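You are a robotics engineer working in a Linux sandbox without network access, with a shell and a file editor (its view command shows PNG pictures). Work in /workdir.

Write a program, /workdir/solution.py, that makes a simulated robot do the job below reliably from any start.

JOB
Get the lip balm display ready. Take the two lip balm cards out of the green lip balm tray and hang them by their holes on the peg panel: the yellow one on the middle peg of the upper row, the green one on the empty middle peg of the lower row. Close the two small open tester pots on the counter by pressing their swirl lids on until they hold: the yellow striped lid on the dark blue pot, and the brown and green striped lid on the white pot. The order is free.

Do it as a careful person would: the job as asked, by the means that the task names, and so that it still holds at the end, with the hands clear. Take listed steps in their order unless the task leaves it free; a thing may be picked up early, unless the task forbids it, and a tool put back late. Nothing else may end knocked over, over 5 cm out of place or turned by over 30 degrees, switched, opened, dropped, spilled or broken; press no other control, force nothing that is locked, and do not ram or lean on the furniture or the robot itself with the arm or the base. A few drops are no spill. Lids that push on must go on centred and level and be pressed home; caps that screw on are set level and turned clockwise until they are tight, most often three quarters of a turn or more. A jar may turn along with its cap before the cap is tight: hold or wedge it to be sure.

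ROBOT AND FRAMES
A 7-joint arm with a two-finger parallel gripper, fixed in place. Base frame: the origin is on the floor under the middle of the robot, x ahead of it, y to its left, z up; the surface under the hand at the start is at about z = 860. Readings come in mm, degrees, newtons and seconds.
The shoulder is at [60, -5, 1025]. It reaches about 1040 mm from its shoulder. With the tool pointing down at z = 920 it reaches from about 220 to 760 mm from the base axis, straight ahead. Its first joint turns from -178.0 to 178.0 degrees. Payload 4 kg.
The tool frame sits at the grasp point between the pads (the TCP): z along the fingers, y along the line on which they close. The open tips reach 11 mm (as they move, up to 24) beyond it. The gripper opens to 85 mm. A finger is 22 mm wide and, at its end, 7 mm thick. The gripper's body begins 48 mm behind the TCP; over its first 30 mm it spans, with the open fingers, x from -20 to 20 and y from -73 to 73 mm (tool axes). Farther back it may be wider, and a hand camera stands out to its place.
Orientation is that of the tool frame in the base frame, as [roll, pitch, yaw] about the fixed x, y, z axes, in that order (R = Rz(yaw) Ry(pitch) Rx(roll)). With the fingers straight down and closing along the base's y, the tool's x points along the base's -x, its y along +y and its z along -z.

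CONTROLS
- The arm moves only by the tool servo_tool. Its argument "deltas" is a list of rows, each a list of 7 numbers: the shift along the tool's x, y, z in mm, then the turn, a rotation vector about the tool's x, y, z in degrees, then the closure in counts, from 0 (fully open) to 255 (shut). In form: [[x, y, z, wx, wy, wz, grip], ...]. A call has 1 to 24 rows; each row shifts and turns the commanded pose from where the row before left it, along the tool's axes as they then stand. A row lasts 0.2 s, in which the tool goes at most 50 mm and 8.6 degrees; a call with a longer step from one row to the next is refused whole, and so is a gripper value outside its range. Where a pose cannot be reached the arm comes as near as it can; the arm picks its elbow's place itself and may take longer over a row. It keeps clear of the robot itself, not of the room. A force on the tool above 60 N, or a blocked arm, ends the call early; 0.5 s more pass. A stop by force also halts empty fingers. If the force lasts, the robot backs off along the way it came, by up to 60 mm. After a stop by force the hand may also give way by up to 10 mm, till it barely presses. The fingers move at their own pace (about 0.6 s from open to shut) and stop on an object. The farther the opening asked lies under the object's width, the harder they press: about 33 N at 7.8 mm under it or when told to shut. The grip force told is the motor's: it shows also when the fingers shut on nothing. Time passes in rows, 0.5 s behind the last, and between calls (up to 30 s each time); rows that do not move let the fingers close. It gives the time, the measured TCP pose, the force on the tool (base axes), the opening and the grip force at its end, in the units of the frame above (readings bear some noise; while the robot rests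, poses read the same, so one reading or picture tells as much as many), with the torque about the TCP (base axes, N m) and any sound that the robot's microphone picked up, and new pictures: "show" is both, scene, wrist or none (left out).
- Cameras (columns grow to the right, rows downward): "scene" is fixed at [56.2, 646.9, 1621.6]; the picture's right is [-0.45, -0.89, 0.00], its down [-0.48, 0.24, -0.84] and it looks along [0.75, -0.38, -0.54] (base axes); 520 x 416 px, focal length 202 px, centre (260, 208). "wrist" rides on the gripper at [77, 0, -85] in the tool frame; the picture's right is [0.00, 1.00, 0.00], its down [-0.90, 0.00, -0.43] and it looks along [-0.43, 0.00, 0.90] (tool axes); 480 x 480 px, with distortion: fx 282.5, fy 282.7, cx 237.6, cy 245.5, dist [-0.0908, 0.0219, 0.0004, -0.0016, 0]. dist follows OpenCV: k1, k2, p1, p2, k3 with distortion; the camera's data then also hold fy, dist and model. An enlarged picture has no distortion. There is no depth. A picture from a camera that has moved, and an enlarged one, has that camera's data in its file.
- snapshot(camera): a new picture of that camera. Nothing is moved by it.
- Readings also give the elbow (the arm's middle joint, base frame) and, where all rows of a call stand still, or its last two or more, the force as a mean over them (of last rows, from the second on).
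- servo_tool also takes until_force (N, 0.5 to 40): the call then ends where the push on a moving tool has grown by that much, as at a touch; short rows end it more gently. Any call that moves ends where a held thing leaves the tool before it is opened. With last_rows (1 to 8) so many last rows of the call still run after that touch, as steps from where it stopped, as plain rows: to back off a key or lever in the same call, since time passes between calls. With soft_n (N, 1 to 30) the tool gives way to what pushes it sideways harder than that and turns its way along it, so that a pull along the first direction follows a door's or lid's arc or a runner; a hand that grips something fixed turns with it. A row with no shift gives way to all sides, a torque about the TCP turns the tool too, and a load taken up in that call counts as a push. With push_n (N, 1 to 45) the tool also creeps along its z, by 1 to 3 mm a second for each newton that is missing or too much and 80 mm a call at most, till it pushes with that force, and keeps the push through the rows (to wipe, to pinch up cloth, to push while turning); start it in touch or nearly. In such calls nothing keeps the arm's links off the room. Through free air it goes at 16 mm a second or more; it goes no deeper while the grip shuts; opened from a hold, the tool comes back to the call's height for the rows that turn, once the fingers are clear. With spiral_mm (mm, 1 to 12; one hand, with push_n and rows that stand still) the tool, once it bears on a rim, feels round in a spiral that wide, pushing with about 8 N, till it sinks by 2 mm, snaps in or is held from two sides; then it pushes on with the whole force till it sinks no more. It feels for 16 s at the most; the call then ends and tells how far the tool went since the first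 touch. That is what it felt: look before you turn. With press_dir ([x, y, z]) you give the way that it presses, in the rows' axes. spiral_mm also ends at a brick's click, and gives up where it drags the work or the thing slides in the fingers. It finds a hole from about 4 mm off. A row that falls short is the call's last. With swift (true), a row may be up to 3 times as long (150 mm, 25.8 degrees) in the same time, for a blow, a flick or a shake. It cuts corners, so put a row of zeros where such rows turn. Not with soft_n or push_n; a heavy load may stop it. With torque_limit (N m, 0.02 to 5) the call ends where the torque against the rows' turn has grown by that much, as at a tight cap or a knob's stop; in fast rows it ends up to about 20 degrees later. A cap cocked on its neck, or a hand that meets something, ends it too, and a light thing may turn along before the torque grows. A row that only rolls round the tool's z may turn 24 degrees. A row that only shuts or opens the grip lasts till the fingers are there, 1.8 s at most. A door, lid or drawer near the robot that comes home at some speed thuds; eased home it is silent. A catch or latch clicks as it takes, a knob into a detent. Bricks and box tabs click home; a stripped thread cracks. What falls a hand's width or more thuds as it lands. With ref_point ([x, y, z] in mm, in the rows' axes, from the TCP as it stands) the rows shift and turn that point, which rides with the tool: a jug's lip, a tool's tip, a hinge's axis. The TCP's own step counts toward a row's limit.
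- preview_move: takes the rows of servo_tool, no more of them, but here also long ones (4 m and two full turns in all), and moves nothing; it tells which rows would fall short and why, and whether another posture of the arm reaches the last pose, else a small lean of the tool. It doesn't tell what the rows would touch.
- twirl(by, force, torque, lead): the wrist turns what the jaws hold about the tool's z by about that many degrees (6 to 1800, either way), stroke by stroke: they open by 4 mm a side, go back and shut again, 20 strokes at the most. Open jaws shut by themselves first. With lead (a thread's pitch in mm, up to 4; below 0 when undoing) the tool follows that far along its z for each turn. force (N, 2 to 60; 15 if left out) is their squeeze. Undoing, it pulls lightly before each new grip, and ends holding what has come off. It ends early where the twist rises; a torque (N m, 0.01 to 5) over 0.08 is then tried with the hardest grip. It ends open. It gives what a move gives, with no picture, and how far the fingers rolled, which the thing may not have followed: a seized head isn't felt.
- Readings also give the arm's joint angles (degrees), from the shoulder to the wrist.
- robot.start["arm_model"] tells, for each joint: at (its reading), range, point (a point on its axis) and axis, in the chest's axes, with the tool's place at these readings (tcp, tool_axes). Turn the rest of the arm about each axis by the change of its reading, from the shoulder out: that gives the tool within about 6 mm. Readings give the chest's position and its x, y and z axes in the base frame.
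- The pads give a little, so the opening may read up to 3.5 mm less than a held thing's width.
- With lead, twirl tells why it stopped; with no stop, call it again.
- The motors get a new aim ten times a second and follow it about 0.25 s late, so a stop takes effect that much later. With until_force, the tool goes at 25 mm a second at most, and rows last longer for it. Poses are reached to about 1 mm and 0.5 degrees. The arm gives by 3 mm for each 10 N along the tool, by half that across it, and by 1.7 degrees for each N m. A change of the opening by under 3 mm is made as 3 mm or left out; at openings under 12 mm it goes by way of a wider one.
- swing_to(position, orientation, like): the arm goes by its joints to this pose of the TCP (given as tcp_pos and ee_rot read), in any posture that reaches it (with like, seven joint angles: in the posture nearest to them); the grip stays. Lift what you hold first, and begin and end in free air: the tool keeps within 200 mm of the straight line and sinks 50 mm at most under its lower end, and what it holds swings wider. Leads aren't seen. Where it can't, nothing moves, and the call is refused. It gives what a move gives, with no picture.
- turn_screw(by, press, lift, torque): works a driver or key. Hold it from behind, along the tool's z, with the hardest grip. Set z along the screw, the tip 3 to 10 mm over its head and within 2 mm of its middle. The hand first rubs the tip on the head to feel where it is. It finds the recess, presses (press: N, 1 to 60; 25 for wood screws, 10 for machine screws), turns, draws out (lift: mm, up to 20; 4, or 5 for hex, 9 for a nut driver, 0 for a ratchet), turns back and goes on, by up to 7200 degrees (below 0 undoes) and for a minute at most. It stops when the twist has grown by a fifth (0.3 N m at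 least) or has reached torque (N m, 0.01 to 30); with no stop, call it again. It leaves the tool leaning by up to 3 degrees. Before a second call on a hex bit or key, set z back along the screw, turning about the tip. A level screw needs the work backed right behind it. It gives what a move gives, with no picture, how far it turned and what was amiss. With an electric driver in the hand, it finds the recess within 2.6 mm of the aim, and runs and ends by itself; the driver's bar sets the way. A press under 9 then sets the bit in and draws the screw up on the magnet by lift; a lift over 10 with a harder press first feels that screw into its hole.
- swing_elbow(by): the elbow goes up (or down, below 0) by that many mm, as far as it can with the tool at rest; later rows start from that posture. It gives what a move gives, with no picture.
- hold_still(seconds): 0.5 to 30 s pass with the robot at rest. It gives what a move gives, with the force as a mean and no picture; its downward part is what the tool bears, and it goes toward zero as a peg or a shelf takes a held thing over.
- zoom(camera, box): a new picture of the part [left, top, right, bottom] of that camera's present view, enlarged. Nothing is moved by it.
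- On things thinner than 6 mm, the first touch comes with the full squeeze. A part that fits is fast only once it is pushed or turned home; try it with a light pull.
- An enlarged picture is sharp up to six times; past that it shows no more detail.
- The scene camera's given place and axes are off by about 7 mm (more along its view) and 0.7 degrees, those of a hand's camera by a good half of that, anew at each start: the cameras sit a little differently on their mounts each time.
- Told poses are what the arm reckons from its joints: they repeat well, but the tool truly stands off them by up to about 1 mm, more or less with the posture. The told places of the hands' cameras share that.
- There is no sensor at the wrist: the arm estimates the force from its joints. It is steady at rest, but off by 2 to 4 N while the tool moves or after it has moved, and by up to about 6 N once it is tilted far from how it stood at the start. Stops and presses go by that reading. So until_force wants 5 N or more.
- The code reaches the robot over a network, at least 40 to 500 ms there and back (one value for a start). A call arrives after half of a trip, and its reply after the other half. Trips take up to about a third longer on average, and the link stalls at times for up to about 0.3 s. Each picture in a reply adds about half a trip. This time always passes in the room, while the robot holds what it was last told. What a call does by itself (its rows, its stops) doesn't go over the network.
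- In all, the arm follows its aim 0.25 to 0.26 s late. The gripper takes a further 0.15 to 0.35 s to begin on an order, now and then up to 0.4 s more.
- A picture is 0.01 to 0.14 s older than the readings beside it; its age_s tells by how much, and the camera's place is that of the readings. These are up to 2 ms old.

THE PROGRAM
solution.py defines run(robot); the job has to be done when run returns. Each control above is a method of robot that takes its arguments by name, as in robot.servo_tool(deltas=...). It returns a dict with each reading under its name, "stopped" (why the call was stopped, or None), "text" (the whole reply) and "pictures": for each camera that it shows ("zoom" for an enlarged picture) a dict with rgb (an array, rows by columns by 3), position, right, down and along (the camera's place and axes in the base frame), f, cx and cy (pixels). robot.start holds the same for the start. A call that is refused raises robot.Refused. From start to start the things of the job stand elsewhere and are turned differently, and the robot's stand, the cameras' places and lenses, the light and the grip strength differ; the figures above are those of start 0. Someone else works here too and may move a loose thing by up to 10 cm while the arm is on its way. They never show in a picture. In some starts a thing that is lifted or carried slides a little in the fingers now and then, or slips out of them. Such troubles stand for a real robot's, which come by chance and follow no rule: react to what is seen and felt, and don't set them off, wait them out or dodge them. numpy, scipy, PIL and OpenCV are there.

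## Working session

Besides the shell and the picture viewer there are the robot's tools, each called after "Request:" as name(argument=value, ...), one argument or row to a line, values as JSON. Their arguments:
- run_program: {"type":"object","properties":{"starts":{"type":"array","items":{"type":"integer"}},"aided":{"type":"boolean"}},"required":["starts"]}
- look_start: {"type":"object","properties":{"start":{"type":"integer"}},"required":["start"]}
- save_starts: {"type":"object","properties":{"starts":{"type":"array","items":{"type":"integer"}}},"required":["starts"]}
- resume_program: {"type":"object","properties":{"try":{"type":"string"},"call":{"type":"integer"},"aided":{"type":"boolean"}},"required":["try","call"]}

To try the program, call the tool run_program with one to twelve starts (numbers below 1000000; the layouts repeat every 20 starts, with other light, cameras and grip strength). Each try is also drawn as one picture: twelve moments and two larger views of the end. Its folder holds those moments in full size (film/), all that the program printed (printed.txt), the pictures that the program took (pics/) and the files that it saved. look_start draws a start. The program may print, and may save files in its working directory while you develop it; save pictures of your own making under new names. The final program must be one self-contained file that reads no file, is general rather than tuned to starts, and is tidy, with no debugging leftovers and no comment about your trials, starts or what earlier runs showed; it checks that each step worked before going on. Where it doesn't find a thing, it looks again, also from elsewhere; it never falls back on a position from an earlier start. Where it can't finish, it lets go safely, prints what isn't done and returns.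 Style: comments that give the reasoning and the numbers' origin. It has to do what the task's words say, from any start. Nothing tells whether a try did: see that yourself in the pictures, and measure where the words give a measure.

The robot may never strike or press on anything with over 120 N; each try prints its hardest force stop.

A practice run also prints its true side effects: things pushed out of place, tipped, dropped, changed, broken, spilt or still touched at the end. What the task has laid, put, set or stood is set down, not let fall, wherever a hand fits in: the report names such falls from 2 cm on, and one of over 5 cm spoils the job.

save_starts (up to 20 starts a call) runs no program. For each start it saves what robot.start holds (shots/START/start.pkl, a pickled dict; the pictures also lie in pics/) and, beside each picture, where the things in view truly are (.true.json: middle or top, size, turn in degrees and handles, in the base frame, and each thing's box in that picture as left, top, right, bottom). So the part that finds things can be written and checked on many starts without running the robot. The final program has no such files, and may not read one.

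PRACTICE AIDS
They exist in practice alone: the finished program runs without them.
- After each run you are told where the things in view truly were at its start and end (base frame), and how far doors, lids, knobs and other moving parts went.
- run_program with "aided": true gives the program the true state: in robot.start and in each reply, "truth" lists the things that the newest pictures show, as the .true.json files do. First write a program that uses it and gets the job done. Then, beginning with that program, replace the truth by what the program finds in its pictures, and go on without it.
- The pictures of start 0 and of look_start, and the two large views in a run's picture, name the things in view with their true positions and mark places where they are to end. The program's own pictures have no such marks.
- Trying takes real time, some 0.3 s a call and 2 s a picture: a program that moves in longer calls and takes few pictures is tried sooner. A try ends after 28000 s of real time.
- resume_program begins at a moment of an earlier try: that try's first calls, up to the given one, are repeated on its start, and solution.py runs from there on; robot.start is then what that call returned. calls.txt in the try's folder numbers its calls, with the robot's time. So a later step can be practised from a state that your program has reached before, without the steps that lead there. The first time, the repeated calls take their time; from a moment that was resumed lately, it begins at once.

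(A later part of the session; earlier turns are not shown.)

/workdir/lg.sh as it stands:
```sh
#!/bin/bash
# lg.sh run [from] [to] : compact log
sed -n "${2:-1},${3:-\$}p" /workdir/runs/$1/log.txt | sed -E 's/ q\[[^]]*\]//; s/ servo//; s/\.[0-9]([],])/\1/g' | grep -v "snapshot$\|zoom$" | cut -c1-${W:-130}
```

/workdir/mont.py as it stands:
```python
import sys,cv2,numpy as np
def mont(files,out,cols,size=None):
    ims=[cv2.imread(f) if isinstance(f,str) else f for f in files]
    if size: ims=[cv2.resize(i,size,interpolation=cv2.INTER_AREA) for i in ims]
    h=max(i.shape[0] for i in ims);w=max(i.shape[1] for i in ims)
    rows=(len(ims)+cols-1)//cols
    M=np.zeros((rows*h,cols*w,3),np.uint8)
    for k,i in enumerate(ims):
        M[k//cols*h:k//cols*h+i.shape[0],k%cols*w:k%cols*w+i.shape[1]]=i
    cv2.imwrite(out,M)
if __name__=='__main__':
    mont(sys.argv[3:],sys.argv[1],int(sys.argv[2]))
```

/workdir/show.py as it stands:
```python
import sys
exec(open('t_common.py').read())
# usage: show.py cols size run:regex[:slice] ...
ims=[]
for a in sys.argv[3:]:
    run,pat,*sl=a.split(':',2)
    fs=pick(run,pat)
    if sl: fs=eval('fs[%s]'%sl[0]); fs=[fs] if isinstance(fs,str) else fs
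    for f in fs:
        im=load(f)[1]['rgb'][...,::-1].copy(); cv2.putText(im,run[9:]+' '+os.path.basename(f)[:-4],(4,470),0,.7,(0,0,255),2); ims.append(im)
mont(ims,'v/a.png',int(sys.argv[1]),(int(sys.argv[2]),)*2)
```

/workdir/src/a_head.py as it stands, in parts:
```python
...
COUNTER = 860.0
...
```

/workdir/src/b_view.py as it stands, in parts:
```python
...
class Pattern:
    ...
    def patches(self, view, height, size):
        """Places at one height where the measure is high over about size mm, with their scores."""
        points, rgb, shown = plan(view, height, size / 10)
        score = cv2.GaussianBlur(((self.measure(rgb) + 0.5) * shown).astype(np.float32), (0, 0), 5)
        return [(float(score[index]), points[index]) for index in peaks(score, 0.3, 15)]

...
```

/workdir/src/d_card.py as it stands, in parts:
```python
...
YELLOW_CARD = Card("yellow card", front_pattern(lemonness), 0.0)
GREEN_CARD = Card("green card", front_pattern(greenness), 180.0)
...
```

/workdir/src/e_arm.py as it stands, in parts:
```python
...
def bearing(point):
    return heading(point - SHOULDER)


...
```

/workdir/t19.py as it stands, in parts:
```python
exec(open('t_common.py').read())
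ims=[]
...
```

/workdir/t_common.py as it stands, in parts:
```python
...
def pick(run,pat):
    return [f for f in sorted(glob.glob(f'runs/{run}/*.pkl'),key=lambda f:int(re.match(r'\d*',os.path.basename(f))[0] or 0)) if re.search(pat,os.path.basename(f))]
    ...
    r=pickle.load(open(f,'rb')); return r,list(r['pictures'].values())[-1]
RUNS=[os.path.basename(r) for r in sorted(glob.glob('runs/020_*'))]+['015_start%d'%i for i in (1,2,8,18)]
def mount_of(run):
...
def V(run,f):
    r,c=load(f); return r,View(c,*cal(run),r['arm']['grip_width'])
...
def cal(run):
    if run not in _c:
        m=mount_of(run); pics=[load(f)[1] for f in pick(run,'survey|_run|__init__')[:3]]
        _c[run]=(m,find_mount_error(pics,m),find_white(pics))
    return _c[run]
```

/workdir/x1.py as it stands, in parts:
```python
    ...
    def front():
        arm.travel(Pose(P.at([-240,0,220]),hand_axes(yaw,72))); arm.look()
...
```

View /workdir/v/a.png

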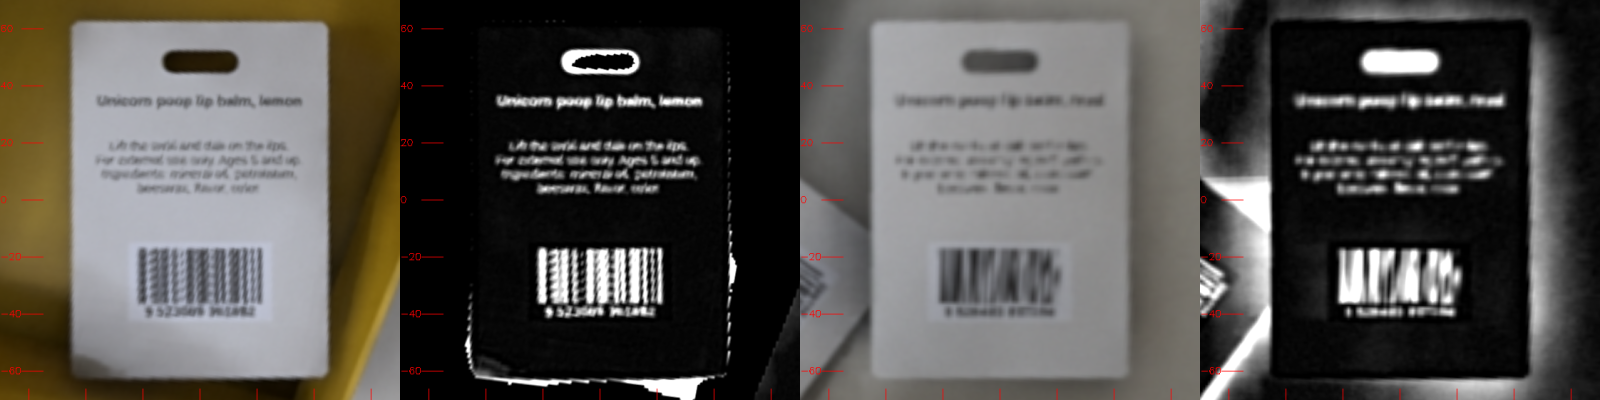

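Request:
run_program(
  starts=[3,6,8,24,27,32],
  aided=true,
)

```text
start 3: the program ran to its end; ended at 35 s after 15 calls; force stops 0; side effects: none; picture: runs/032_start3/film.png
truly, at the start (base frame, mm): lemon lip balm middle [648.0, 337.0, 880.0], turned -89.0 degrees; upper middle peg top [918.0, 160.0, 1360.0], turned -90.0 degrees; mint lip balm middle [648.0, 235.0, 880.0], turned -89.0 degrees; lower middle peg top [895.0, 160.0, 1180.0], turned -90.0 degrees; lemon lip balm tester middle [304.0, 339.0, 866.0], turned -153.0 degrees; mint lip balm tester middle [333.0, 162.0, 866.0], turned 135.0 degrees; price checker switch middle [506.0, -112.0, 899.0], turned to 12.0 degrees (shut -12.0, open 12.0); void key middle [506.0, -190.0, 898.0], slid to -0.0 (shut 0.0, open 3.0); clear key middle [506.0, -250.0, 898.0], slid to -0.0 (shut 0.0, open 3.0); mint swirl lid middle [360.0, 0.0, 873.0], turned -90.0 degrees; lip balm tray middle [648.0, 230.0, 890.0], turned -90.0 degrees; label printer lid middle [698.0, -450.0, 950.0], turned to -0.0 degrees (shut 0.0, open 110.0)
truly, at the end (base frame, mm): lemon lip balm middle [648.0, 337.0, 880.0], turned -89.0 degrees; upper middle peg top [918.0, 160.0, 1360.0], turned -90.0 degrees; mint lip balm middle [648.0, 235.0, 880.0], turned -89.0 degrees; lower middle peg top [895.0, 160.0, 1180.0], turned -90.0 degrees; lemon lip balm tester middle [304.0, 339.0, 866.0], turned -153.0 degrees; mint lip balm tester middle [333.0, 162.0, 866.0], turned 135.0 degrees
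truly, parts that move: price checker switch turns from -12 (shut) to 12 (open) degrees: 12 at the start, 12 to 12 on the way, 12 at the end; void key slides from 0 (shut) to 3 (open) mm: -0 at the start, -0 to -0 on the way, -0 at the end; clear key slides from 0 (shut) to 3 (open) mm: -0 at the start, -0 to -0 on the way, -0 at the end; label printer lid turns from 0 (shut) to 110 (open) degrees: -0 at the start, -0 to -0 on the way, -0 at the end
Nothing is done: the peg panel was not found.
 calls 15 t 34.4

start 6: the program ran to its end; ended at 354 s after 227 calls; force stops 0; side effects: balm broken; picture: runs/032_start6/film.png
truly, at the start (base frame, mm): lemon lip balm middle [504.0, 337.0, 880.0], turned -89.0 degrees; upper middle peg top [918.0, 160.0, 1360.0], turned -90.0 degrees; mint lip balm middle [504.0, 235.0, 880.0], turned -89.0 degrees; lower middle peg top [895.0, 160.0, 1180.0], turned -90.0 degrees; lemon lip balm tester middle [239.0, 363.0, 866.0], turned 146.0 degrees; mint lip balm tester middle [395.0, 139.0, 866.0], turned 71.0 degrees; mint swirl lid middle [360.0, 0.0, 873.0], turned -90.0 degrees; price checker switch middle [506.0, -112.0, 899.0], turned to 12.0 degrees (shut -12.0, open 12.0); void key middle [506.0, -190.0, 898.0], slid to -0.0 (shut 0.0, open 3.0); clear key middle [506.0, -250.0, 898.0], slid to -0.0 (shut 0.0, open 3.0); lip balm tray middle [504.0, 230.0, 890.0], turned -90.0 degrees
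truly, at the end (base frame, mm): lemon lip balm middle [857.0, 160.0, 1307.0], turned -90.0 degrees; upper middle peg top [918.0, 160.0, 1360.0], turned -90.0 degrees; mint lip balm middle [857.0, 160.0, 1129.0], turned -92.0 degrees; lower middle peg top [895.0, 160.0, 1180.0], turned -90.0 degrees; mint lip balm tester middle [395.0, 139.0, 866.0], turned 71.0 degrees; price checker switch middle [506.0, -112.0, 899.0], turned to 12.0 degrees (shut -12.0, open 12.0); mint swirl lid middle [395.0, 139.0, 883.0], turned -73.0 degrees; void key middle [506.0, -190.0, 898.0], slid to -0.0 (shut 0.0, open 3.0); clear key middle [506.0, -250.0, 898.0], slid to -0.0 (shut 0.0, open 3.0); lip balm tray middle [504.0, 231.0, 890.0], turned -90.0 degrees; returns bin middle [734.0, 60.0, 902.0], turned -90.0 degrees
truly, parts that move: price checker switch turns from -12 (shut) to 12 (open) degrees: 12 at the start, 12 to 12 on the way, 12 at the end; void key slides from 0 (shut) to 3 (open) mm: -0 at the start, -0 to -0 on the way, -0 at the end; clear key slides from 0 (shut) to 3 (open) mm: -0 at the start, -0 to -0 on the way, -0 at the end; print key slides from 0 (shut) to 3 (open) mm: -0 at the start, -0 to -0 on the way, -0 at the end; second stock chest drawer slides from 0 (shut) to 615 (open) mm: 0 at the start, 0 to 0 on the way, 0 at the end; third stock chest drawer slides from 0 (shut) to 615 (open) mm: 0 at the start, 0 to 0 on the way, 0 at the end
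green card: it slipped out of the fingers
Done: hang the green card.
Done: close the dark blue pot.
Done: close the white pot.
 calls 227 t 354.2

start 8: the program ran to its end; ended at 534 s after 317 calls; force stops 0; side effects: balm broken; picture: runs/032_start8/film.png
truly, at the start (base frame, mm): lemon lip balm middle [641.0, -52.0, 880.0], turned -134.0 degrees; upper middle peg top [762.0, -465.0, 1360.0], turned -135.0 degrees; mint lip balm middle [569.0, -124.0, 880.0], turned -134.0 degrees; lower middle peg top [746.0, -449.0, 1180.0], turned -135.0 degrees; lemon lip balm tester middle [485.0, -31.0, 866.0], turned 176.0 degrees; mint lip balm tester middle [404.0, -120.0, 866.0], turned 96.0 degrees; lemon swirl lid middle [523.0, 85.0, 873.0], turned -135.0 degrees; mint swirl lid middle [255.0, -184.0, 873.0], turned -135.0 degrees; lip balm tray middle [566.0, -127.0, 890.0], turned -135.0 degrees
truly, at the end (base frame, mm): lemon lip balm middle [719.0, -422.0, 1307.0], turned -133.0 degrees; mint lip balm middle [719.0, -422.0, 1127.0], turned -136.0 degrees; lower middle peg top [746.0, -449.0, 1180.0], turned -135.0 degrees; mint lip balm tester middle [408.0, -119.0, 866.0], turned 96.0 degrees; lemon swirl lid middle [487.0, -29.0, 883.0], turned -163.0 degrees; mint swirl lid middle [408.0, -119.0, 883.0], turned -140.0 degrees; lip balm tray middle [566.0, -127.0, 890.0], turned -135.0 degrees
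truly, parts that move: void key slides from 0 (shut) to 3 (open) mm: -0 at the start, -0 to -0 on the way, -0 at the end; price checker switch turns from -12 (shut) to 12 (open) degrees: 12 at the start, 12 to 12 on the way, 12 at the end; clear key slides from 0 (shut) to 3 (open) mm: -0 at the start, -0 to -0 on the way, -0 at the end; top stock chest drawer slides from 0 (shut) to 615 (open) mm: 0 at the start, 0 to 0 on the way, 0 at the end; second stock chest drawer slides from 0 (shut) to 615 (open) mm: 0 at the start, 0 to 0 on the way, 0 at the end; third stock chest drawer slides from 0 (shut) to 615 (open) mm: 0 at the start, 0 to 0 on the way, 0 at the end; left counter cupboard door turns from 0 (shut) to 108 (open) degrees: 0 at the start, 0 to 0 on the way, 0 at the end
Not done: hang the yellow card (it was not found).
Done: hang the green card.
Done: close the dark blue pot.
Done: close the white pot.
 calls 317 t 533.6

start 24: the program ran to its end; ended at 36 s after 15 calls; force stops 0; side effects: none; picture: runs/032_start24/film.png
truly, at the start (base frame, mm): lemon lip balm middle [563.0, 287.0, 880.0], turned -89.0 degrees; upper middle peg top [868.0, 110.0, 1360.0], turned -90.0 degrees; mint lip balm middle [563.0, 185.0, 880.0], turned -89.0 degrees; lower middle peg top [845.0, 110.0, 1180.0], turned -90.0 degrees; lemon lip balm tester middle [401.0, 203.0, 866.0], turned 87.0 degrees; mint lip balm tester middle [350.0, 135.0, 866.0], turned 81.0 degrees; price checker switch middle [456.0, -162.0, 899.0], turned to 12.0 degrees (shut -12.0, open 12.0); void key middle [456.0, -240.0, 898.0], slid to -0.0 (shut 0.0, open 3.0); clear key middle [456.0, -300.0, 898.0], slid to -0.0 (shut 0.0, open 3.0); mint swirl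 lid middle [310.0, -50.0, 873.0], turned -90.0 degrees; lip balm tray middle [563.0, 180.0, 890.0], turned -90.0 degrees; returns bin middle [793.0, 10.0, 902.0], turned -90.0 degrees; mint lip balm middle [864.0, -110.0, 1307.0], turned -90.0 degrees
truly, at the end (base frame, mm): lemon lip balm middle [563.0, 287.0, 880.0], turned -89.0 degrees; upper middle peg top [868.0, 110.0, 1360.0], turned -90.0 degrees; mint lip balm middle [563.0, 185.0, 880.0], turned -89.0 degrees; lower middle peg top [845.0, 110.0, 1180.0], turned -90.0 degrees; lemon lip balm tester middle [401.0, 203.0, 866.0], turned 87.0 degrees; mint lip balm tester middle [350.0, 135.0, 866.0], turned 81.0 degrees
truly, parts that move: price checker switch turns from -12 (shut) to 12 (open) degrees: 12 at the start, 12 to 12 on the way, 12 at the end; void key slides from 0 (shut) to 3 (open) mm: -0 at the start, -0 to -0 on the way, -0 at the end; clear key slides from 0 (shut) to 3 (open) mm: -0 at the start, -0 to -0 on the way, -0 at the end
Nothing is done: the peg panel was not found.
 calls 15 t 35.2

start 27: the program ran to its end; ended at 35 s after 15 calls; force stops 0; side effects: none; picture: runs/032_start27/film.png
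truly, at the start (base frame, mm): lemon lip balm middle [573.0, 337.0, 880.0], turned -89.0 degrees; upper middle peg top [868.0, 160.0, 1360.0], turned -90.0 degrees; mint lip balm middle [573.0, 235.0, 880.0], turned -89.0 degrees; lower middle peg top [845.0, 160.0, 1180.0], turned -90.0 degrees; lemon lip balm tester middle [335.0, 327.0, 866.0], turned 34.0 degrees; mint lip balm tester middle [335.0, 117.0, 866.0], turned 71.0 degrees; price checker switch middle [456.0, -112.0, 899.0], turned to 12.0 degrees (shut -12.0, open 12.0); void key middle [456.0, -190.0, 898.0], slid to -0.0 (shut 0.0, open 3.0); clear key middle [456.0, -250.0, 898.0], slid to -0.0 (shut 0.0, open 3.0); mint swirl lid middle [310.0, 0.0, 873.0], turned -90.0 degrees; mint lip balm middle [864.0, -60.0, 1307.0], turned -90.0 degrees; lip balm tray middle [573.0, 230.0, 890.0], turned -90.0 degrees; returns bin middle [803.0, 60.0, 902.0], turned -90.0 degrees; label printer lid middle [648.0, -450.0, 950.0], turned to -0.0 degrees (shut 0.0, open 110.0); label printer middle [610.0, -450.0, 895.0], turned -90.0 degrees
truly, at the end (base frame, mm): lemon lip balm middle [573.0, 337.0, 880.0], turned -89.0 degrees; upper middle peg top [868.0, 160.0, 1360.0], turned -90.0 degrees; mint lip balm middle [573.0, 235.0, 880.0], turned -89.0 degrees; lower middle peg top [845.0, 160.0, 1180.0], turned -90.0 degrees; lemon lip balm tester middle [335.0, 327.0, 866.0], turned 34.0 degrees; mint lip balm tester middle [335.0, 117.0, 866.0], turned 71.0 degrees
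truly, parts that move: price checker switch turns from -12 (shut) to 12 (open) degrees: 12 at the start, 12 to 12 on the way, 12 at the end; void key slides from 0 (shut) to 3 (open) mm: -0 at the start, -0 to -0 on the way, -0 at the end; clear key slides from 0 (shut) to 3 (open) mm: -0 at the start, -0 to -0 on the way, -0 at the end; label printer lid turns from 0 (shut) to 110 (open) degrees: -0 at the start, -0 to -0 on the way, -0 at the end; print key slides from 0 (shut) to 3 (open) mm: -0 at the start, -0 to -0 on the way, -0 at the end
Nothing is done: the peg panel was not found.
 calls 15 t 34.7

start 32: the program ran to its end; ended at 211 s after 137 calls; force stops 0; side effects: none; picture: runs/032_start32/film.png
truly, at the start (base frame, mm): lemon lip balm middle [549.0, -72.0, 880.0], turned -134.0 degrees; upper middle peg top [727.0, -501.0, 1360.0], turned -135.0 degrees; mint lip balm middle [477.0, -144.0, 880.0], turned -134.0 degrees; lower middle peg top [711.0, -484.0, 1180.0], turned -135.0 degrees; lemon lip balm tester middle [320.0, -3.0, 866.0], turned 19.0 degrees; mint lip balm tester middle [294.0, -71.0, 866.0], turned 55.0 degrees; lemon swirl lid middle [488.0, 49.0, 873.0], turned -135.0 degrees; lip balm tray middle [473.0, -148.0, 890.0], turned -135.0 degrees; mint swirl lid middle [219.0, -219.0, 873.0], turned -135.0 degrees
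truly, at the end (base frame, mm): lemon lip balm middle [703.0, -477.0, 1307.0], turned -132.0 degrees; upper middle peg top [727.0, -501.0, 1360.0], turned -135.0 degrees; mint lip balm middle [702.0, -475.0, 1127.0], turned -136.0 degrees; lower middle peg top [711.0, -484.0, 1180.0], turned -135.0 degrees; lemon lip balm tester middle [320.0, -2.0, 866.0], turned 19.0 degrees; mint lip balm tester middle [295.0, -71.0, 866.0], turned 55.0 degrees; lemon swirl lid middle [320.0, -2.0, 883.0], turned -111.0 degrees; lip balm tray middle [473.0, -148.0, 890.0], turned -135.0 degrees; mint swirl lid middle [295.0, -71.0, 883.0], turned -53.0 degrees; sealed pencil tin middle [882.0, -4.0, 1185.0], turned -141.0 degrees
truly, parts that move: price checker switch turns from -12 (shut) to 12 (open) degrees: 12 at the start, 12 to 12 on the way, 12 at the end; void key slides from 0 (shut) to 3 (open) mm: -0 at the start, -0 to -0 on the way, -0 at the end; top stock chest drawer slides from 0 (shut) to 615 (open) mm: 0 at the start, 0 to 0 on the way, 0 at the end; second stock chest drawer slides from 0 (shut) to 615 (open) mm: 0 at the start, 0 to 0 on the way, 0 at the end; third stock chest drawer slides from 0 (shut) to 615 (open) mm: 0 at the start, 0 to 0 on the way, 0 at the end; left counter cupboard door turns from 0 (shut) to 108 (open) degrees: 0 at the start, 0 to 0 on the way, 0 at the end
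Done: hang the yellow card.
Done: hang the green card.
Done: close the dark blue pot.
Done: close the white pot.
 calls 137 t 210.6
```

```bash
cd /workdir && sed -i "s/if sl: fs=eval('fs\[%s\]'%sl\[0\]); fs=\[fs\] if isinstance(fs,str) else fs/if sl: fs=[fs[i] for i in eval(sl[0])] if sl[0][0]=='[' else eval('fs[%s]'%sl[0]); fs=[fs] if isinstance(fs,str) else fs/" show.py; ./lg.sh 032_start3; for r in 6 8 32; do echo == $r; grep -E "tighten| grip|card:|Done|hangs|slot| pick" runs/032_start$r/log.txt | grep -v "zoom\|snapshot" | sed -E 's/ q\[[^]]*\]//; s/ servo//; s/\.[0-9]([],])/\1/g; s/ r\[[^]]*\]//' | head -48 | cut -c1-120; done; python show.py 4 400 '032_start3:init|find_panel'
```

```text
  1 __init__ t1.4 p[489, -93, 1128] r[180, -0, 179] F[0, 0, 0] w85.2 g0.1   
  2 __init__ swing t10.5 p[375, -220, 1220] r[-179, -22, -35] F[0, 1, -0] w85.2 g0.1   
  4 __init__ swing t13.7 p[438, 67, 1219] r[179, -22, 10] F[-0, 0, 0] w85.2 g0.1   
  6 __init__ swing t16.8 p[281, 316, 1220] r[180, -22, 55] F[0, -1, 1] w85.2 g0.0   
  8 find_panel swing t23.2 p[335, -417, 1600] r[-179, -76, -56] F[-0, 1, 0] w85.2 g0.0   
  10 find_panel swing t26.2 p[132, -494, 1600] r[-179, -76, -82] F[-0, 1, -1] w85.2 g0.0   
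  12 find_panel swing t29.7 p[486, -261, 1599] r[179, -76, -31] F[-0, 2, 0] w85.2 g0.1   
  14 find_panel swing t34.4 p[-82, -477, 1601] r[-179, -76, -107] F[1, 0, 2] w85.2 g0.1   
Nothing is done: the peg panel was not found.
== 6
  20 pick t46.2 p[484, 322, 1009] F[-0, 0, -1] w61.1 g0.1   
  21 pick t48.6 p[481, 340, 943] F[-1, -1, 2] w61.1 g0.1   
  23 pick t51.5 p[480, 337, 891] F[0, -0, 0] w61.1 g0.2   
  25 pick t52.6 p[481, 336, 887] F[-1, -1, 0] w61.1 g0.0   
  26 pick t53.8 p[480, 337, 887] F[-0, -1, 2] w46.8 g7.7   
  27 tighten t55.0 p[480, 337, 888] F[0, -0, 3] w46.4 g11.8   
  28 tighten t56.7 p[480, 337, 888] F[-0, -0, 3] w45.1 g18.6   
  29 pick t57.9 p[480, 337, 963] F[-1, -1, 0] w44.7 g17.4   
  32 tighten t64.0 p[775, 160, 1330] F[-2, -1, -2] w42.0 g18.2   
 slot [-0.3  2.5 -8] [24.5  0.7 44]
 slot [-0.7 -2.5 -2] [24.1  3.9 41]
 slot [0.3 1.9 5] [24.6 -1.2 44]
 slot [ 0.5  0.3 -7] [24.7 -2.2 45]
  41 hangs t73.7 p[816, 158, 1302] F[-4, -0, -1] w61.5 g0.0   
  42 hangs t75.1 p[772, 160, 1335] F[-4, -0, -2] w61.5 g0.0   
 hangs 22.95886257544271 0.5070720309808792 -13.79913244585532
Done: hang the yellow card.
  52 pick t87.7 p[482, 225, 1009] F[-1, 0, -0] w61.5 g0.1   
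  53 pick t89.9 p[482, 236, 942] F[-1, -0, -0] w61.5 g0.0   
  55 pick t93.2 p[488, 265, 890] F[-0, -0, 1] w61.5 g0.0   
  57 pick t94.3 p[488, 265, 887] F[1, -1, -0] w61.5 g0.0   
  58 pick t96.1 p[488, 265, 887] F[-0, -2, 3] w46.8 g7.9   
  59 tighten t97.2 p[488, 265, 887] F[-0, -2, 3] w46.4 g11.5   
  60 tighten t98.2 p[488, 265, 887] F[-0, -2, 3] w44.7 g17.5   
  61 pick t99.4 p[488, 264, 964] F[-0, -2, 0] w44.3 g15.9   
green card: it slipped out of the fingers
  76 pick t124.2 p[648, 214, 1009] F[-1, -0, -0] w61.1 g0.1   
  77 pick t126.4 p[651, 228, 929] F[-0, -1, 0] w61.1 g0.0   
  79 pick t129.3 p[649, 226, 880] F[0, -2, -1] w61.1 g0.0   
  81 pick t131.2 p[649, 226, 880] F[1, -0, 3] w61.5 g0.2   
  82 pick t132.6 p[650, 226, 883] F[-0, 0, 6] w45.6 g5.4   
  83 tighten t133.8 p[650, 226, 883] F[-1, 0, 6] w45.1 g10.8   
  84 tighten t135.1 p[650, 226, 883] F[-1, 0, 6] w44.7 g18.8   
  85 pick t136.5 p[649, 225, 988] F[-0, -0, -0] w44.3 g18.4   
green card: it slipped out of the fingers
  111 pick t180.9 p[595, 209, 1000] F[-2, -1, -2] w81.9 g0.0   
  112 pick t184.3 p[687, 222, 935] F[-1, -1, 0] w81.9 g0.1   
  113 pick t187.0 p[689, 214, 883] F[-1, -2, 0] w81.9 g0.2   
  114 pick t187.9 p[689, 213, 880] F[-0, -1, -0] w81.9 g0.1   
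  115 pick t189.1 p[689, 213, 881] F[-1, 0, 3] w68.5 g0.5   
  116 tighten t190.4 p[689, 213, 881] F[-2, 0, 3] w65.9 g1.6   
  117 tighten t191.8 p[688, 213, 882] F[-1, -0, 4] w62.8 g1.8   
  118 tighten t193.1 p[689, 213, 882] F[-0, -3, 3] w59.6 g1.6   
  119 tighten t194.4 p[689, 213, 883] F[-1, -3, 3] w57.5 g2.8   
  120 tighten t195.7 p[689, 213, 884] F[0, -2, 5] w54.8 g4.0   
  121 tighten t196.7 p[690, 213, 884] F[0, -2, 4] w53.1 g6.7   
  122 tighten t197.9 p[690, 213, 884] F[1, -1, 3] w52.7 g10.5   
  123 tighten t199.2 p[689, 213, 884] F[-0, -2, 3] w52.1 g18.3   
== 8
  20 pick t45.1 p[612, -49, 1009] F[-3, -0, -0] w61.2 g0.1   
  21 pick t47.6 p[624, -33, 941] F[-3, 0, 1] w61.2 g0.1   
  23 pick t50.6 p[623, -34, 891] F[-3, 1, 1] w61.2 g0.1   
  25 pick t51.7 p[623, -34, 886] F[0, 0, 1] w61.2 g0.1   
  26 pick t53.6 p[623, -34, 887] F[0, 0, 1] w46.8 g8.4   
  27 tighten t55.6 p[623, -34, 887] F[0, 0, 1] w45.2 g12.6   
  28 pick t56.9 p[623, -35, 964] F[-2, 0, -0] w45.2 g12.5   
  31 tighten t64.1 p[660, -364, 1329] F[-0, 2, -0] w41.6 g12.3  HEARD crack 
 slot [1.1 1.2 1. ] [25.8 -0.4 39]
  34 tighten t67.2 p[663, -367, 1327] F[-1, 3, -1] w40.0 g19.0   
 slot [  0.6   0.3 -12] [26.4 -0.2 45]
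  37 hangs t72.2 p[688, -393, 1308] F[-1, 1, 0] w60.8 g0.0   
  38 hangs t73.8 p[658, -362, 1334] F[0, 3, -0] w60.8 g0.1   
 hangs 34.462590613808175 0.8352276303547228 -19.369152316295185
  40 hangs t75.2 p[647, -352, 1344] F[-1, 1, -1] w60.8 g0.1   
 hangs 36.0238701477748 0.7840250153891475 -21.210450107803126
  42 hangs t76.6 p[637, -341, 1354] F[-0, 1, 1] w60.8 g0.1   
 hangs 38.031395800981386 0.7781946651141993 -22.69455390530061
  44 hangs t77.9 p[627, -331, 1363] F[-0, 3, 1] w60.8 g0.1   
yellow card: it does not hang on its peg
yellow card: it was not found
yellow card: it was not found
yellow card: it was not found
yellow card: it was not found
yellow card: it was not found
  226 pick t398.9 p[542, -115, 1009] F[-1, -0, -2] w60.8 g0.1   
  227 pick t401.4 p[552, -105, 939] F[-0, -0, 0] w60.8 g0.1   
  229 pick t404.3 p[550, -105, 889] F[-2, 0, 0] w60.8 g0.0   
  231 pick t405.5 p[550, -105, 885] F[-1, 1, 0] w60.8 g0.0   
  232 pick t406.7 p[550, -105, 886] F[0, -0, 1] w46.8 g10.9   
  233 pick t408.0 p[551, -105, 963] F[-1, 1, -1] w46.8 g10.0   
  234 tighten t409.6 p[550, -105, 962] F[-1, 1, -1] w45.2 g12.7   
  237 tighten t415.5 p[659, -364, 1145] F[-0, 3, 0] w42.8 g13.3   
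 slot [-2.4  0.8 11] [26.4 -0.1 28]
 slot [  0.4   1.8 -16. ] [27.8 -0.8 37]
  242 hangs t423.0 p[692, -396, 1122] F[-1, 3, 1] w61.6 g0.0   
  243 hangs t424.4 p[656, -362, 1152] F[-1, 3, 0] w61.6 g0.0   
 hangs 22.96498209373317 0.0673519517077068 -14.136373751113751
Done: hang the green card.
  252 pick t442.8 p[478, -25, 999] F[-3, 2, 0] w51.6 g0.1   
  253 pick t445.1 p[523, 86, 930] F[-1, -1, 2] w51.6 g0.0   
  255 pick t447.8 p[523, 86, 885] F[-1, 0, -0] w51.6 g0.1   
 gripped [522.6  85.5 860. ] 0.84
  259 pick t451.2 p[523, 86, 903] F[-0, -1, 0] w33.1 g22.9   
Done: close the dark blue pot.
  286 pick t492.8 p[397, -115, 999] F[-2, 0, 1] w52.0 g0.1   
  287 pick t494.8 p[250, -179, 931] F[-0, 0, -0] w52.0 g0.0   
  289 pick t497.6 p[251, -179, 887] F[-3, -0, 2] w52.0 g0.1   
== 32
  20 pick t46.0 p[524, -68, 1009] F[0, 1, -0] w61.2 g0.1   
  21 pick t48.5 p[533, -53, 941] F[-0, 1, 0] w61.2 g0.1   
  23 pick t51.4 p[531, -55, 890] F[-1, 1, 0] w61.2 g0.0   
  25 pick t52.4 p[530, -56, 886] F[-0, 1, 1] w61.2 g0.0   
  26 pick t53.6 p[530, -56, 886] F[-0, 1, 1] w46.8 g9.8   
  27 tighten t55.0 p[530, -56, 886] F[-0, 1, 1] w46.3 g16.0   
  28 pick t56.9 p[531, -55, 963] F[-1, -0, -1] w46.1 g15.7   
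 slot [-0.  -0.   3] [24.7 -0.9 31]
 slot [-0.2  0.4 -6] [24.7 -1.  31]
  35 hangs t67.0 p[663, -437, 1306] F[1, -0, -1] w61.2 g0.1   
  36 hangs t68.5 p[623, -397, 1334] F[-0, -1, -2] w61.2 g0.1   
 hangs 46.590727846001755 1.1882729119269584 -10.180152673724251
Done: hang the yellow card.
  46 pick t81.1 p[453, -135, 1010] F[-1, 0, -0] w61.2 g0.1   
  47 pick t83.3 p[460, -127, 940] F[0, 0, 0] w61.2 g0.1   
  49 pick t86.2 p[459, -127, 890] F[-1, 0, 1] w61.2 g0.0   
  51 pick t87.3 p[459, -127, 886] F[-1, 0, 0] w61.2 g0.0   
  52 pick t88.5 p[459, -127, 887] F[-1, 0, 0] w46.8 g9.8   
  53 tighten t90.0 p[459, -127, 887] F[-1, 0, 0] w46.3 g16.0   
  54 pick t91.2 p[459, -127, 964] F[-0, 0, -1] w46.1 g15.2   
 slot [-0.4 -0.  10] [23.9 -0.6 28]
 slot [ 1.   0.3 -7] [24.5 -0.7 28]
  61 hangs t100.4 p[666, -440, 1127] F[0, -0, -1] w61.7 g0.0   
  62 hangs t101.8 p[624, -398, 1154] F[0, 0, -1] w61.7 g0.0   
 hangs 40.88724344803961 0.5865165577137361 -9.21256454516788
Done: hang the green card.
  72 pick t121.3 p[316, -4, 1000] F[0, 0, -1] w51.6 g0.0   
  73 pick t123.9 p[488, 50, 931] F[-0, 1, 1] w51.6 g0.1   
  75 pick t126.5 p[488, 48, 886] F[0, 1, 0] w51.6 g0.0   
 gripped [488.7  49.3 860. ] 0.81
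  79 pick t129.7 p[488, 49, 905] F[0, 0, -2] w31.9 g26.5   
Done: close the dark blue pot.
  107 pick t170.8 p[293, -65, 1000] F[-0, -0, -1] w51.6 g0.1   
  108 pick t173.3 p[220, -219, 931] F[-0, 0, 0] w51.6 g0.1   
  110 pick t175.9 p[219, -219, 885] F[-0, 0, 0] w51.6 g0.1   
 gripped [ 219.6 -218.9  860. ] 0.88
  114 pick t179.1 p[219, -219, 904] F[-0, 0, -2] w31.9 g26.6   
Done: close the white pot.
```

View /workdir/v/a.png

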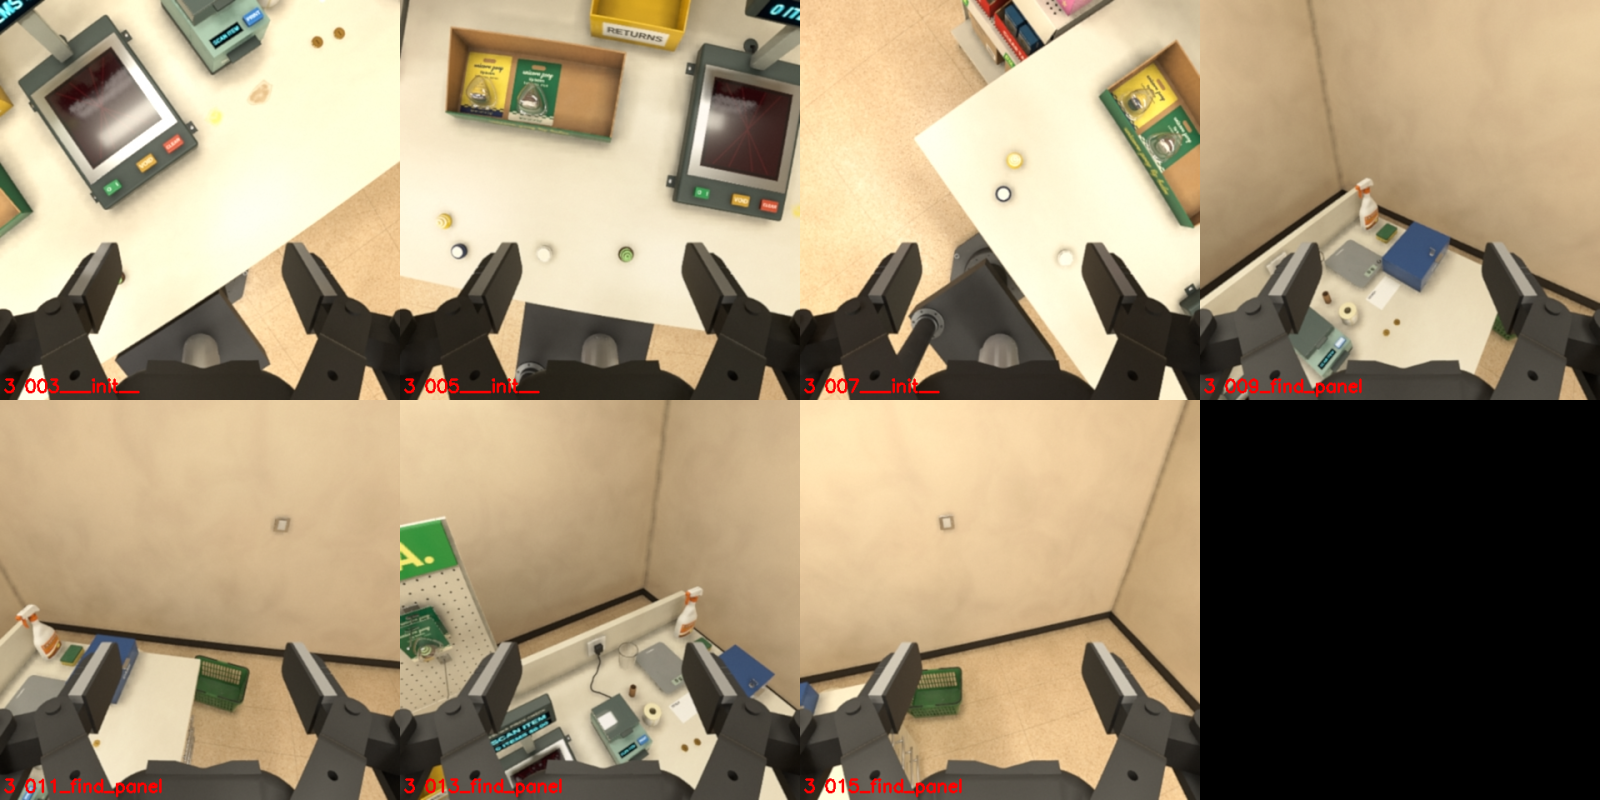

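```bash
cd /workdir && grep -n -i "crack" runs/0{29,30,31,32}*/log.txt | cut -c1-190; echo; W=150 ./lg.sh 032_start8 32 52; echo; W=150 ./lg.sh 032_start6 33 50;  grep -n "^  12[0-9]\|^  13[0-9]" runs/032_start6/log.txt | sed -E 's/ q\[[^]]*\]//; s/ servo//; s/\.[0-9]([],])/\1/g'| cut -c1-150; python show.py 4 400 '032_start8:measure:2:7' '032_start6:measure:2:5'
```

```text
runs/032_start6/log.txt:194:  146 tighten servo t238.7 p[772.7, 159.9, 1154.6] r[-179.6, -55.2, -0.3] F[-3.1, -0.2, -1.2] w42.8 g18.6 q[36, 26, 27, 79, 6, 24, -22]  HEARD crack 
runs/032_start8/log.txt:40:  31 tighten servo t64.1 p[660.2, -364.7, 1329.5] r[179.8, -55.1, -44.8] F[-0.4, 2.1, -0.3] w41.6 g12.3 q[-18, 22, 11, 51, 14, 55, -21]  HEARD crack 

 card [640.8 -51.8 863] [ 0.7 -0.7 -0. ] [ 0. -0.  1.] 1.0
  25 pick t51.7 p[623, -34, 886] r[179, 0, -44] F[0, 0, 1] w61.2 g0.1   
  26 pick t53.6 p[623, -34, 887] r[179, 0, -44] F[0, 0, 1] w46.8 g8.4   
  27 tighten t55.6 p[623, -34, 887] r[179, 0, -44] F[0, 0, 1] w45.2 g12.6   
  28 pick t56.9 p[623, -35, 964] r[179, 0, -44] F[-2, 0, -0] w45.2 g12.5   
  29 hang t60.9 p[639, -344, 1351] r[179, -55, -44] F[-0, 2, -1] w43.9 g10.5   
  30 thread t62.0 p[660, -364, 1330] r[179, -55, -44] F[-0, 2, 0] w43.9 g9.8   
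  31 tighten t64.1 p[660, -364, 1329] r[179, -55, -44] F[-0, 2, -0] w41.6 g12.3  HEARD crack 
 card [ 693.9 -397.8 1328. ] [ 0.4 -0.4  0] [-0.6  0.6  0] 0.75
 slot [1.1 1.2 1. ] [25.8 -0.4 39]
  33 thread t65.9 p[662, -368, 1327] r[-178, -52, -46] F[-1, 1, 0] w41.6 g11.7   
  34 tighten t67.2 p[663, -367, 1327] r[-178, -52, -46] F[-1, 3, -1] w40.0 g19.0   
 card [ 700.2 -404.2 1321] [ 0.4 -0.4  0] [-0.6  0.6  0] 0.73
 slot [  0.6   0.3 -12] [26.4 -0.2 45]
  36 thread t69.7 p[688, -393, 1308] r[-177, -61, -45] F[-2, 5, -9] w40.0 g14.2   
  37 hangs t72.2 p[688, -393, 1308] r[-177, -61, -45] F[-1, 1, 0] w60.8 g0.0   
  38 hangs t73.8 p[658, -362, 1334] r[-179, -64, -44] F[0, 3, -0] w60.8 g0.1   

 card [505.3 337.6 864] [1. 0. 0.] [-0. -0.  1.] 1.0
  25 pick t52.6 p[481, 336, 887] r[180, -0, 0] F[-1, -1, 0] w61.1 g0.0   
  26 pick t53.8 p[480, 337, 887] r[-179, -0, 1] F[-0, -1, 2] w46.8 g7.7   
  27 tighten t55.0 p[480, 337, 888] r[-179, -0, 1] F[0, -0, 3] w46.4 g11.8   
  28 tighten t56.7 p[480, 337, 888] r[-179, -0, 1] F[-0, -0, 3] w45.1 g18.6   
  29 pick t57.9 p[480, 337, 963] r[-179, -0, 1] F[-1, -1, 0] w44.7 g17.4   
  30 hang t61.8 p[746, 160, 1352] r[-179, -54, -0] F[-3, 0, -1] w42.8 g11.0   
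  31 thread t62.8 p[776, 160, 1331] r[-179, -54, -0] F[-4, -1, -1] w42.8 g10.5   
  32 tighten t64.0 p[775, 160, 1330] r[-179, -54, -0] F[-2, -1, -2] w42.0 g18.2   
 card [ 826.5  159.5 1325] [0.6 0.1 0] [-0.8 -0.1  0] 0.61
 slot [-0.3  2.5 -8] [24.5  0.7 44]
  34 thread t66.0 p[775, 167, 1331] r[176, -55, -5] F[-3, -0, -2] w42.0 g18.8   
 card [ 822.2  156.8 1327] [0.6 0.  0] [-0.8 -0.2  0] 0.71
 slot [-0.7 -2.5 -2] [24.1  3.9 41]
  36 thread t67.3 p[763, 178, 1340] r[168, -55, -7] F[-5, -2, -1] w42.0 g17.9   
164:  120 tighten t195.7 p[689, 213, 884] r[178, 9, 90] F[0, -2, 5] w54.8 g4.0   
165:  121 tighten t196.7 p[690, 213, 884] r[178, 9, 90] F[0, -2, 4] w53.1 g6.7   
166:  122 tighten t197.9 p[690, 213, 884] r[178, 9, 90] F[1, -1, 3] w52.7 g10.5   
167:  123 tighten t199.2 p[689, 213, 884] r[178, 9, 90] F[-0, -2, 3] w52.1 g18.3   
168:  124 pick t200.8 p[688, 213, 997] r[178, 9, 90] F[-0, -1, -0] w51.2 g17.1   
169:  125 lay_down t205.3 p[490, 243, 911] r[-179, 19, 91] F[-1, -2, -0] w51.2 g12.9   
170:  126 lay_down t207.9 p[491, 242, 887] r[-179, 19, 90] F[-1, -2, 0] w51.2 g12.1 stopped in row 7: the force on the tool changed by as much as was 
171:  127 lay_down t209.2 p[491, 242, 887] r[-179, 19, 91] F[-1, -3, -0] w82.3 g0.0   
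172:  128 lay_down t211.0 p[490, 259, 934] r[-179, 19, 91] F[-1, -3, -0] w82.3 g0.0   
173:  129 unwind swing t213.2 p[490, 259, 934] r[-179, 19, 91] F[-1, -1, -1] w82.3 g0.0   
174:  130 look_at t216.4 p[480, 222, 1009] r[-179, -28, 27] F[-1, 1, -2] w82.3 g0.0   
175:  131 look_at snapshot
177:  132 look_at t218.5 p[486, 224, 1008] r[179, -28, 28] F[-2, -1, -0] w82.3 g0.1   
178:  133 look_at snapshot
180:  134 pick t220.5 p[486, 224, 1008] r[179, -28, 28] F[-2, -1, -0] w61.1 g0.0   
181:  135 pick t223.5 p[486, 237, 928] r[-179, -0, -0] F[-2, -1, -0] w61.1 g0.1   
182:  136 measure snapshot
184:  137 pick t226.2 p[483, 236, 883] r[-179, -0, -0] F[-2, -1, 0] w61.1 g0.2   
185:  138 measure snapshot
187:  139 pick t227.3 p[483, 236, 883] r[-179, -0, -0] F[-2, -0, 3] w61.5 g0.1   
```

View /workdir/v/a.png

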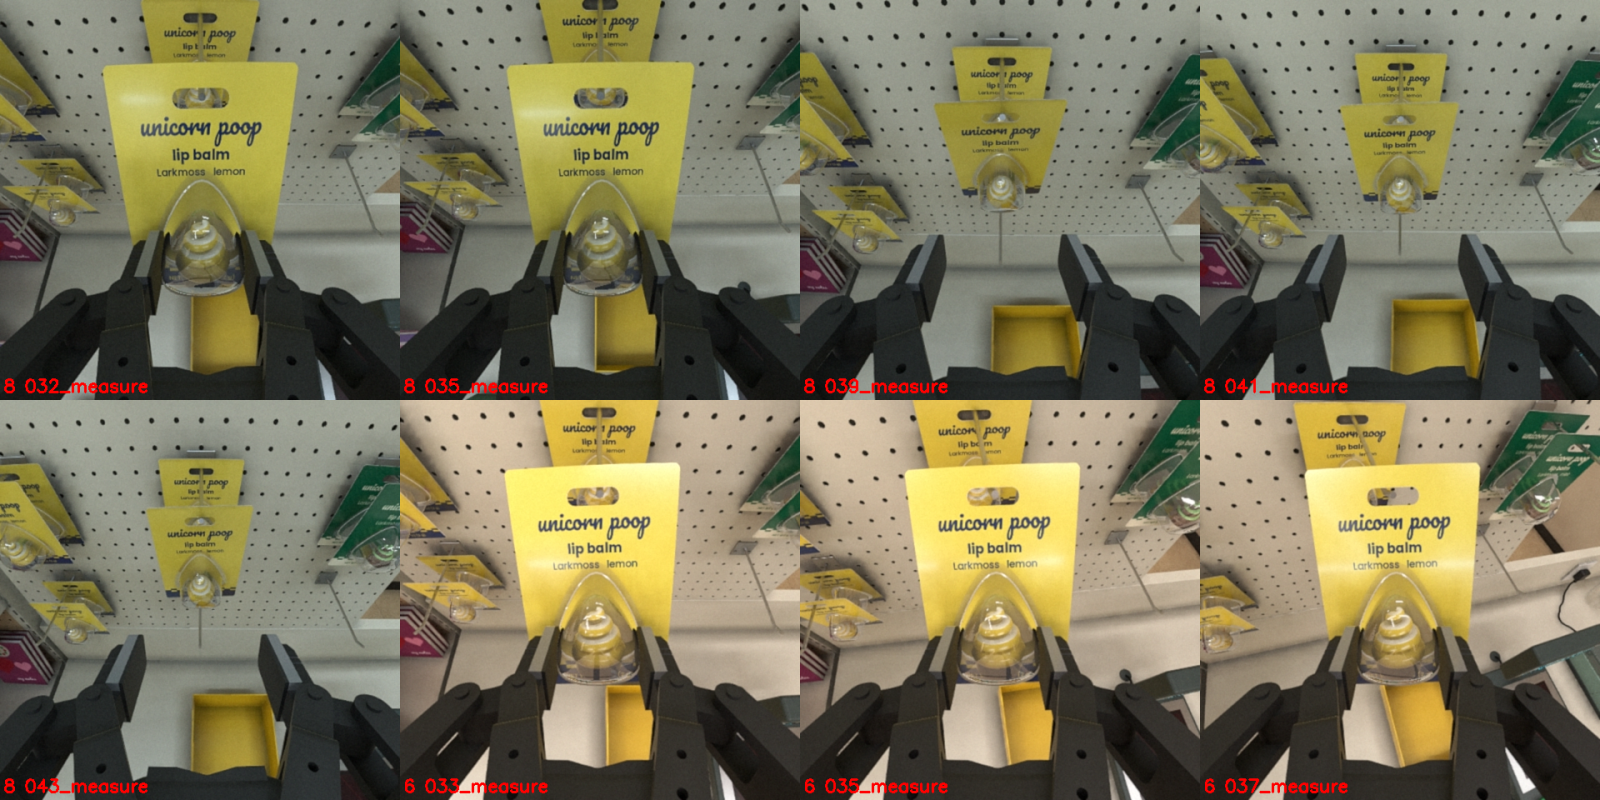

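```bash
cd /workdir && W=150 ./lg.sh 032_start6 187 206; grep -il "crack" runs/*/log.txt runs/*/printed.txt runs/*/calls.txt 2>/dev/null | tr '\n' ' '; echo; for f in $(grep -il "crack" runs/0[0-2]*/log.txt runs/0[0-2]*/printed.txt 2>/dev/null); do echo $f; grep -B2 -i crack $f | sed -E 's/ q\[[^]]*\]//' | cut -c1-170 | head -6; done; sed -n 140,150p runs/032_start6/calls.txt | cut -c1-200
```

```text
  139 pick t227.3 p[483, 236, 883] r[-179, -0, -0] F[-2, -0, 3] w61.5 g0.1   
  140 pick t229.0 p[484, 236, 886] r[-179, -0, -0] F[-1, -1, 8] w45.6 g5.3   
  141 tighten t230.6 p[484, 236, 886] r[-179, -0, -0] F[-2, -1, 9] w45.6 g11.1   
  142 tighten t231.9 p[484, 236, 886] r[-179, -0, -0] F[-2, -1, 9] w44.3 g18.7   
  143 pick t233.2 p[483, 236, 963] r[179, -0, -0] F[-0, -2, 0] w44.3 g17.6   
  144 hang t236.2 p[742, 160, 1175] r[-179, -55, -0] F[-4, 0, -2] w43.7 g12.8   
  145 thread t237.4 p[772, 159, 1155] r[-179, -55, -0] F[-2, -0, -1] w43.7 g12.6   
  146 tighten t238.7 p[772, 159, 1154] r[-179, -55, -0] F[-3, -0, -1] w42.8 g18.6  HEARD crack 
 card [ 816.7  160.1 1153] [ 0.5 -0.   0] [-0.8 -0.   0] 0.73
 slot [ 0.6 -0.1  6] [24.1 -0.2 36]
  148 thread t240.3 p[781, 160, 1148] r[179, -53, 0] F[-4, 0, -0] w42.8 g18.4   
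 card [ 826.2  160.1 1145] [0.6 0.  0] [-0.8  0.   0] 0.73
 slot [-0.3  0.2 -6] [24.4 -0.1 37]
  150 thread t242.6 p[822, 159, 1127] r[179, -62, -0] F[-6, -1, -9] w42.4 g18.1   
  151 hangs t245.1 p[822, 159, 1127] r[179, -62, -0] F[-2, -0, -1] w61.1 g0.1   
  152 hangs t246.3 p[772, 159, 1156] r[179, -65, 0] F[-3, -1, -1] w61.1 g0.2   
 card [ 891.2  159.6 1127. ] [-0.3  0.   1. ] [-1.   0.  -0] 0.82
runs/018_start2/log.txt runs/032_start6/log.txt runs/032_start8/log.txt runs/018_start2/printed.txt 
runs/018_start2/log.txt
grip 132 -> [610.1, -133.6, 887.4] [-179.9, 0.0, -43.9] F [-0.1, -0.2, 2.5] w 46.4 t 18.1  
grip 141 -> [610.2, -133.6, 887.6] [-179.8, -0.1, -43.8] F [0.2, -0.3, 4.6] w 44.0 t 19.8  
grip 150 -> [609.8, -133.6, 887.7] [-179.8, -0.2, -43.8] F [0.0, -0.2, 3.8] w 42.5 t 21.3  HEARD crack
--
go [ 537.8 -206.7  887. ] -> [537.4, -206.6, 886.4] [180.0, -0.2, -43.9] F [2.0, 0.8, 0.0] w 56.8 t 35.1  
grip 132 -> [537.3, -206.6, 886.8] [180.0, -0.2, -43.9] F [2.2, 0.8, 0.3] w 46.0 t 36.4  
runs/018_start2/printed.txt
[(141, 44.0, 22.6, None), (150, 42.5, 24.6, 'crack'), (159, 39.6, 23.8, None), (168, 37.6, 32.7, None), ('lemon lip balm', 168, 37.6, 32.8, None, None), (141, 43.6, 17.0,
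140 229.0 s servo_tool
141 230.6 s servo_tool
142 231.9 s servo_tool
143 233.2 s servo_tool
144 236.2 s servo_tool
145 237.4 s servo_tool
146 238.7 s servo_tool
147 238.9 s snapshot
148 240.3 s servo_tool
149 240.4 s snapshot
150 242.6 s servo_tool
```

```bash
cd /workdir && cat > t20.py <<'E'
exec(open('t_common.py').read())
runs=[os.path.basename(r) for r in sorted(glob.glob('runs/020_*')+glob.glob('runs/03[12]_*'))]
for run in runs:
    fs=pick(run,'survey|_run|__init__')[:3]; vs=[V(run,f)[1] for f in fs]
    out=[]
    for card in (YELLOW_CARD,GREEN_CARD):
        sp=sorted([s for v in vs for s in card.front.patches(v,COUNTER,40)],key=lambda s:-s[0])
        out.append([(round(s,2),int(bearing(p))) for s,p in sp[:4]])
    print(run[4:],out[0],out[1][:2])
E
python t20.py
```

```text
start20 [(0.98, 8), (0.92, 41), (0.91, 40), (0.61, 4)] [(0.81, 31), (0.8, -44)]
start24 [(0.95, 29), (0.95, 29), (0.6, -3), (0.54, 6)] [(0.81, -47), (0.78, -43)]
start25 [(0.96, 37), (0.96, 37), (0.78, 5), (0.39, 3)] [(0.83, -41), (0.79, 28)]
start27 [(0.95, 32), (0.94, 32), (0.57, 0), (0.49, 80)] [(0.81, -44), (0.78, -40)]
start29 [(1.0, 5), (0.95, 41), (0.94, 41), (0.84, 11)] [(0.84, -44), (0.83, 30)]
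start3 [(0.96, 28), (0.93, 28), (0.52, -1), (0.41, 10)] [(0.85, -41), (0.78, 19)]
start30 [(1.0, 6), (0.95, 40), (0.94, 40), (0.89, 11)] [(0.85, -44), (0.85, 30)]
start31 [(0.95, 38), (0.94, 38), (0.89, 7), (0.5, 4)] [(0.85, -41), (0.78, 29)]
start32 [(1.0, -43), (0.94, -9), (0.9, -8), (0.5, -36)] [(0.84, -20), (0.73, -18)]
start6 [(1.0, 4), (0.96, 36), (0.91, 36), (0.62, 0)] [(0.81, 26), (0.78, -37)]
start100 [(0.95, 40), (0.95, 7), (0.93, 40), (0.58, 16)] [(0.8, 31), (0.78, -44)]
start103 [(0.95, 28), (0.93, 29), (0.47, -1), (0.41, 51)] [(0.77, 20), (0.76, -37)]
start108 [(0.95, -38), (0.95, -6), (0.94, -6), (0.44, -29)] [(0.81, -15), (0.72, -14)]
start24 [(0.95, 29), (0.94, 28), (0.6, -4), (0.51, 6)] [(0.83, -47), (0.79, -43)]
start27 [(0.95, 32), (0.94, 32), (0.57, 0), (0.45, 11)] [(0.81, -44), (0.81, -40)]
start3 [(0.95, 28), (0.94, 28), (0.56, 95), (0.52, -1)] [(0.86, -41), (0.84, -37)]
start32 [(1.0, -43), (0.94, -9), (0.9, -9), (0.5, -36)] [(0.84, -20), (0.73, -18)]
start6 [(1.0, 4), (0.95, 36), (0.91, 36), (0.62, 0)] [(0.81, 26), (0.78, -37)]
start8 [(0.97, -38), (0.95, -6), (0.93, -6), (0.48, -29)] [(0.81, -15), (0.72, -14)]
```

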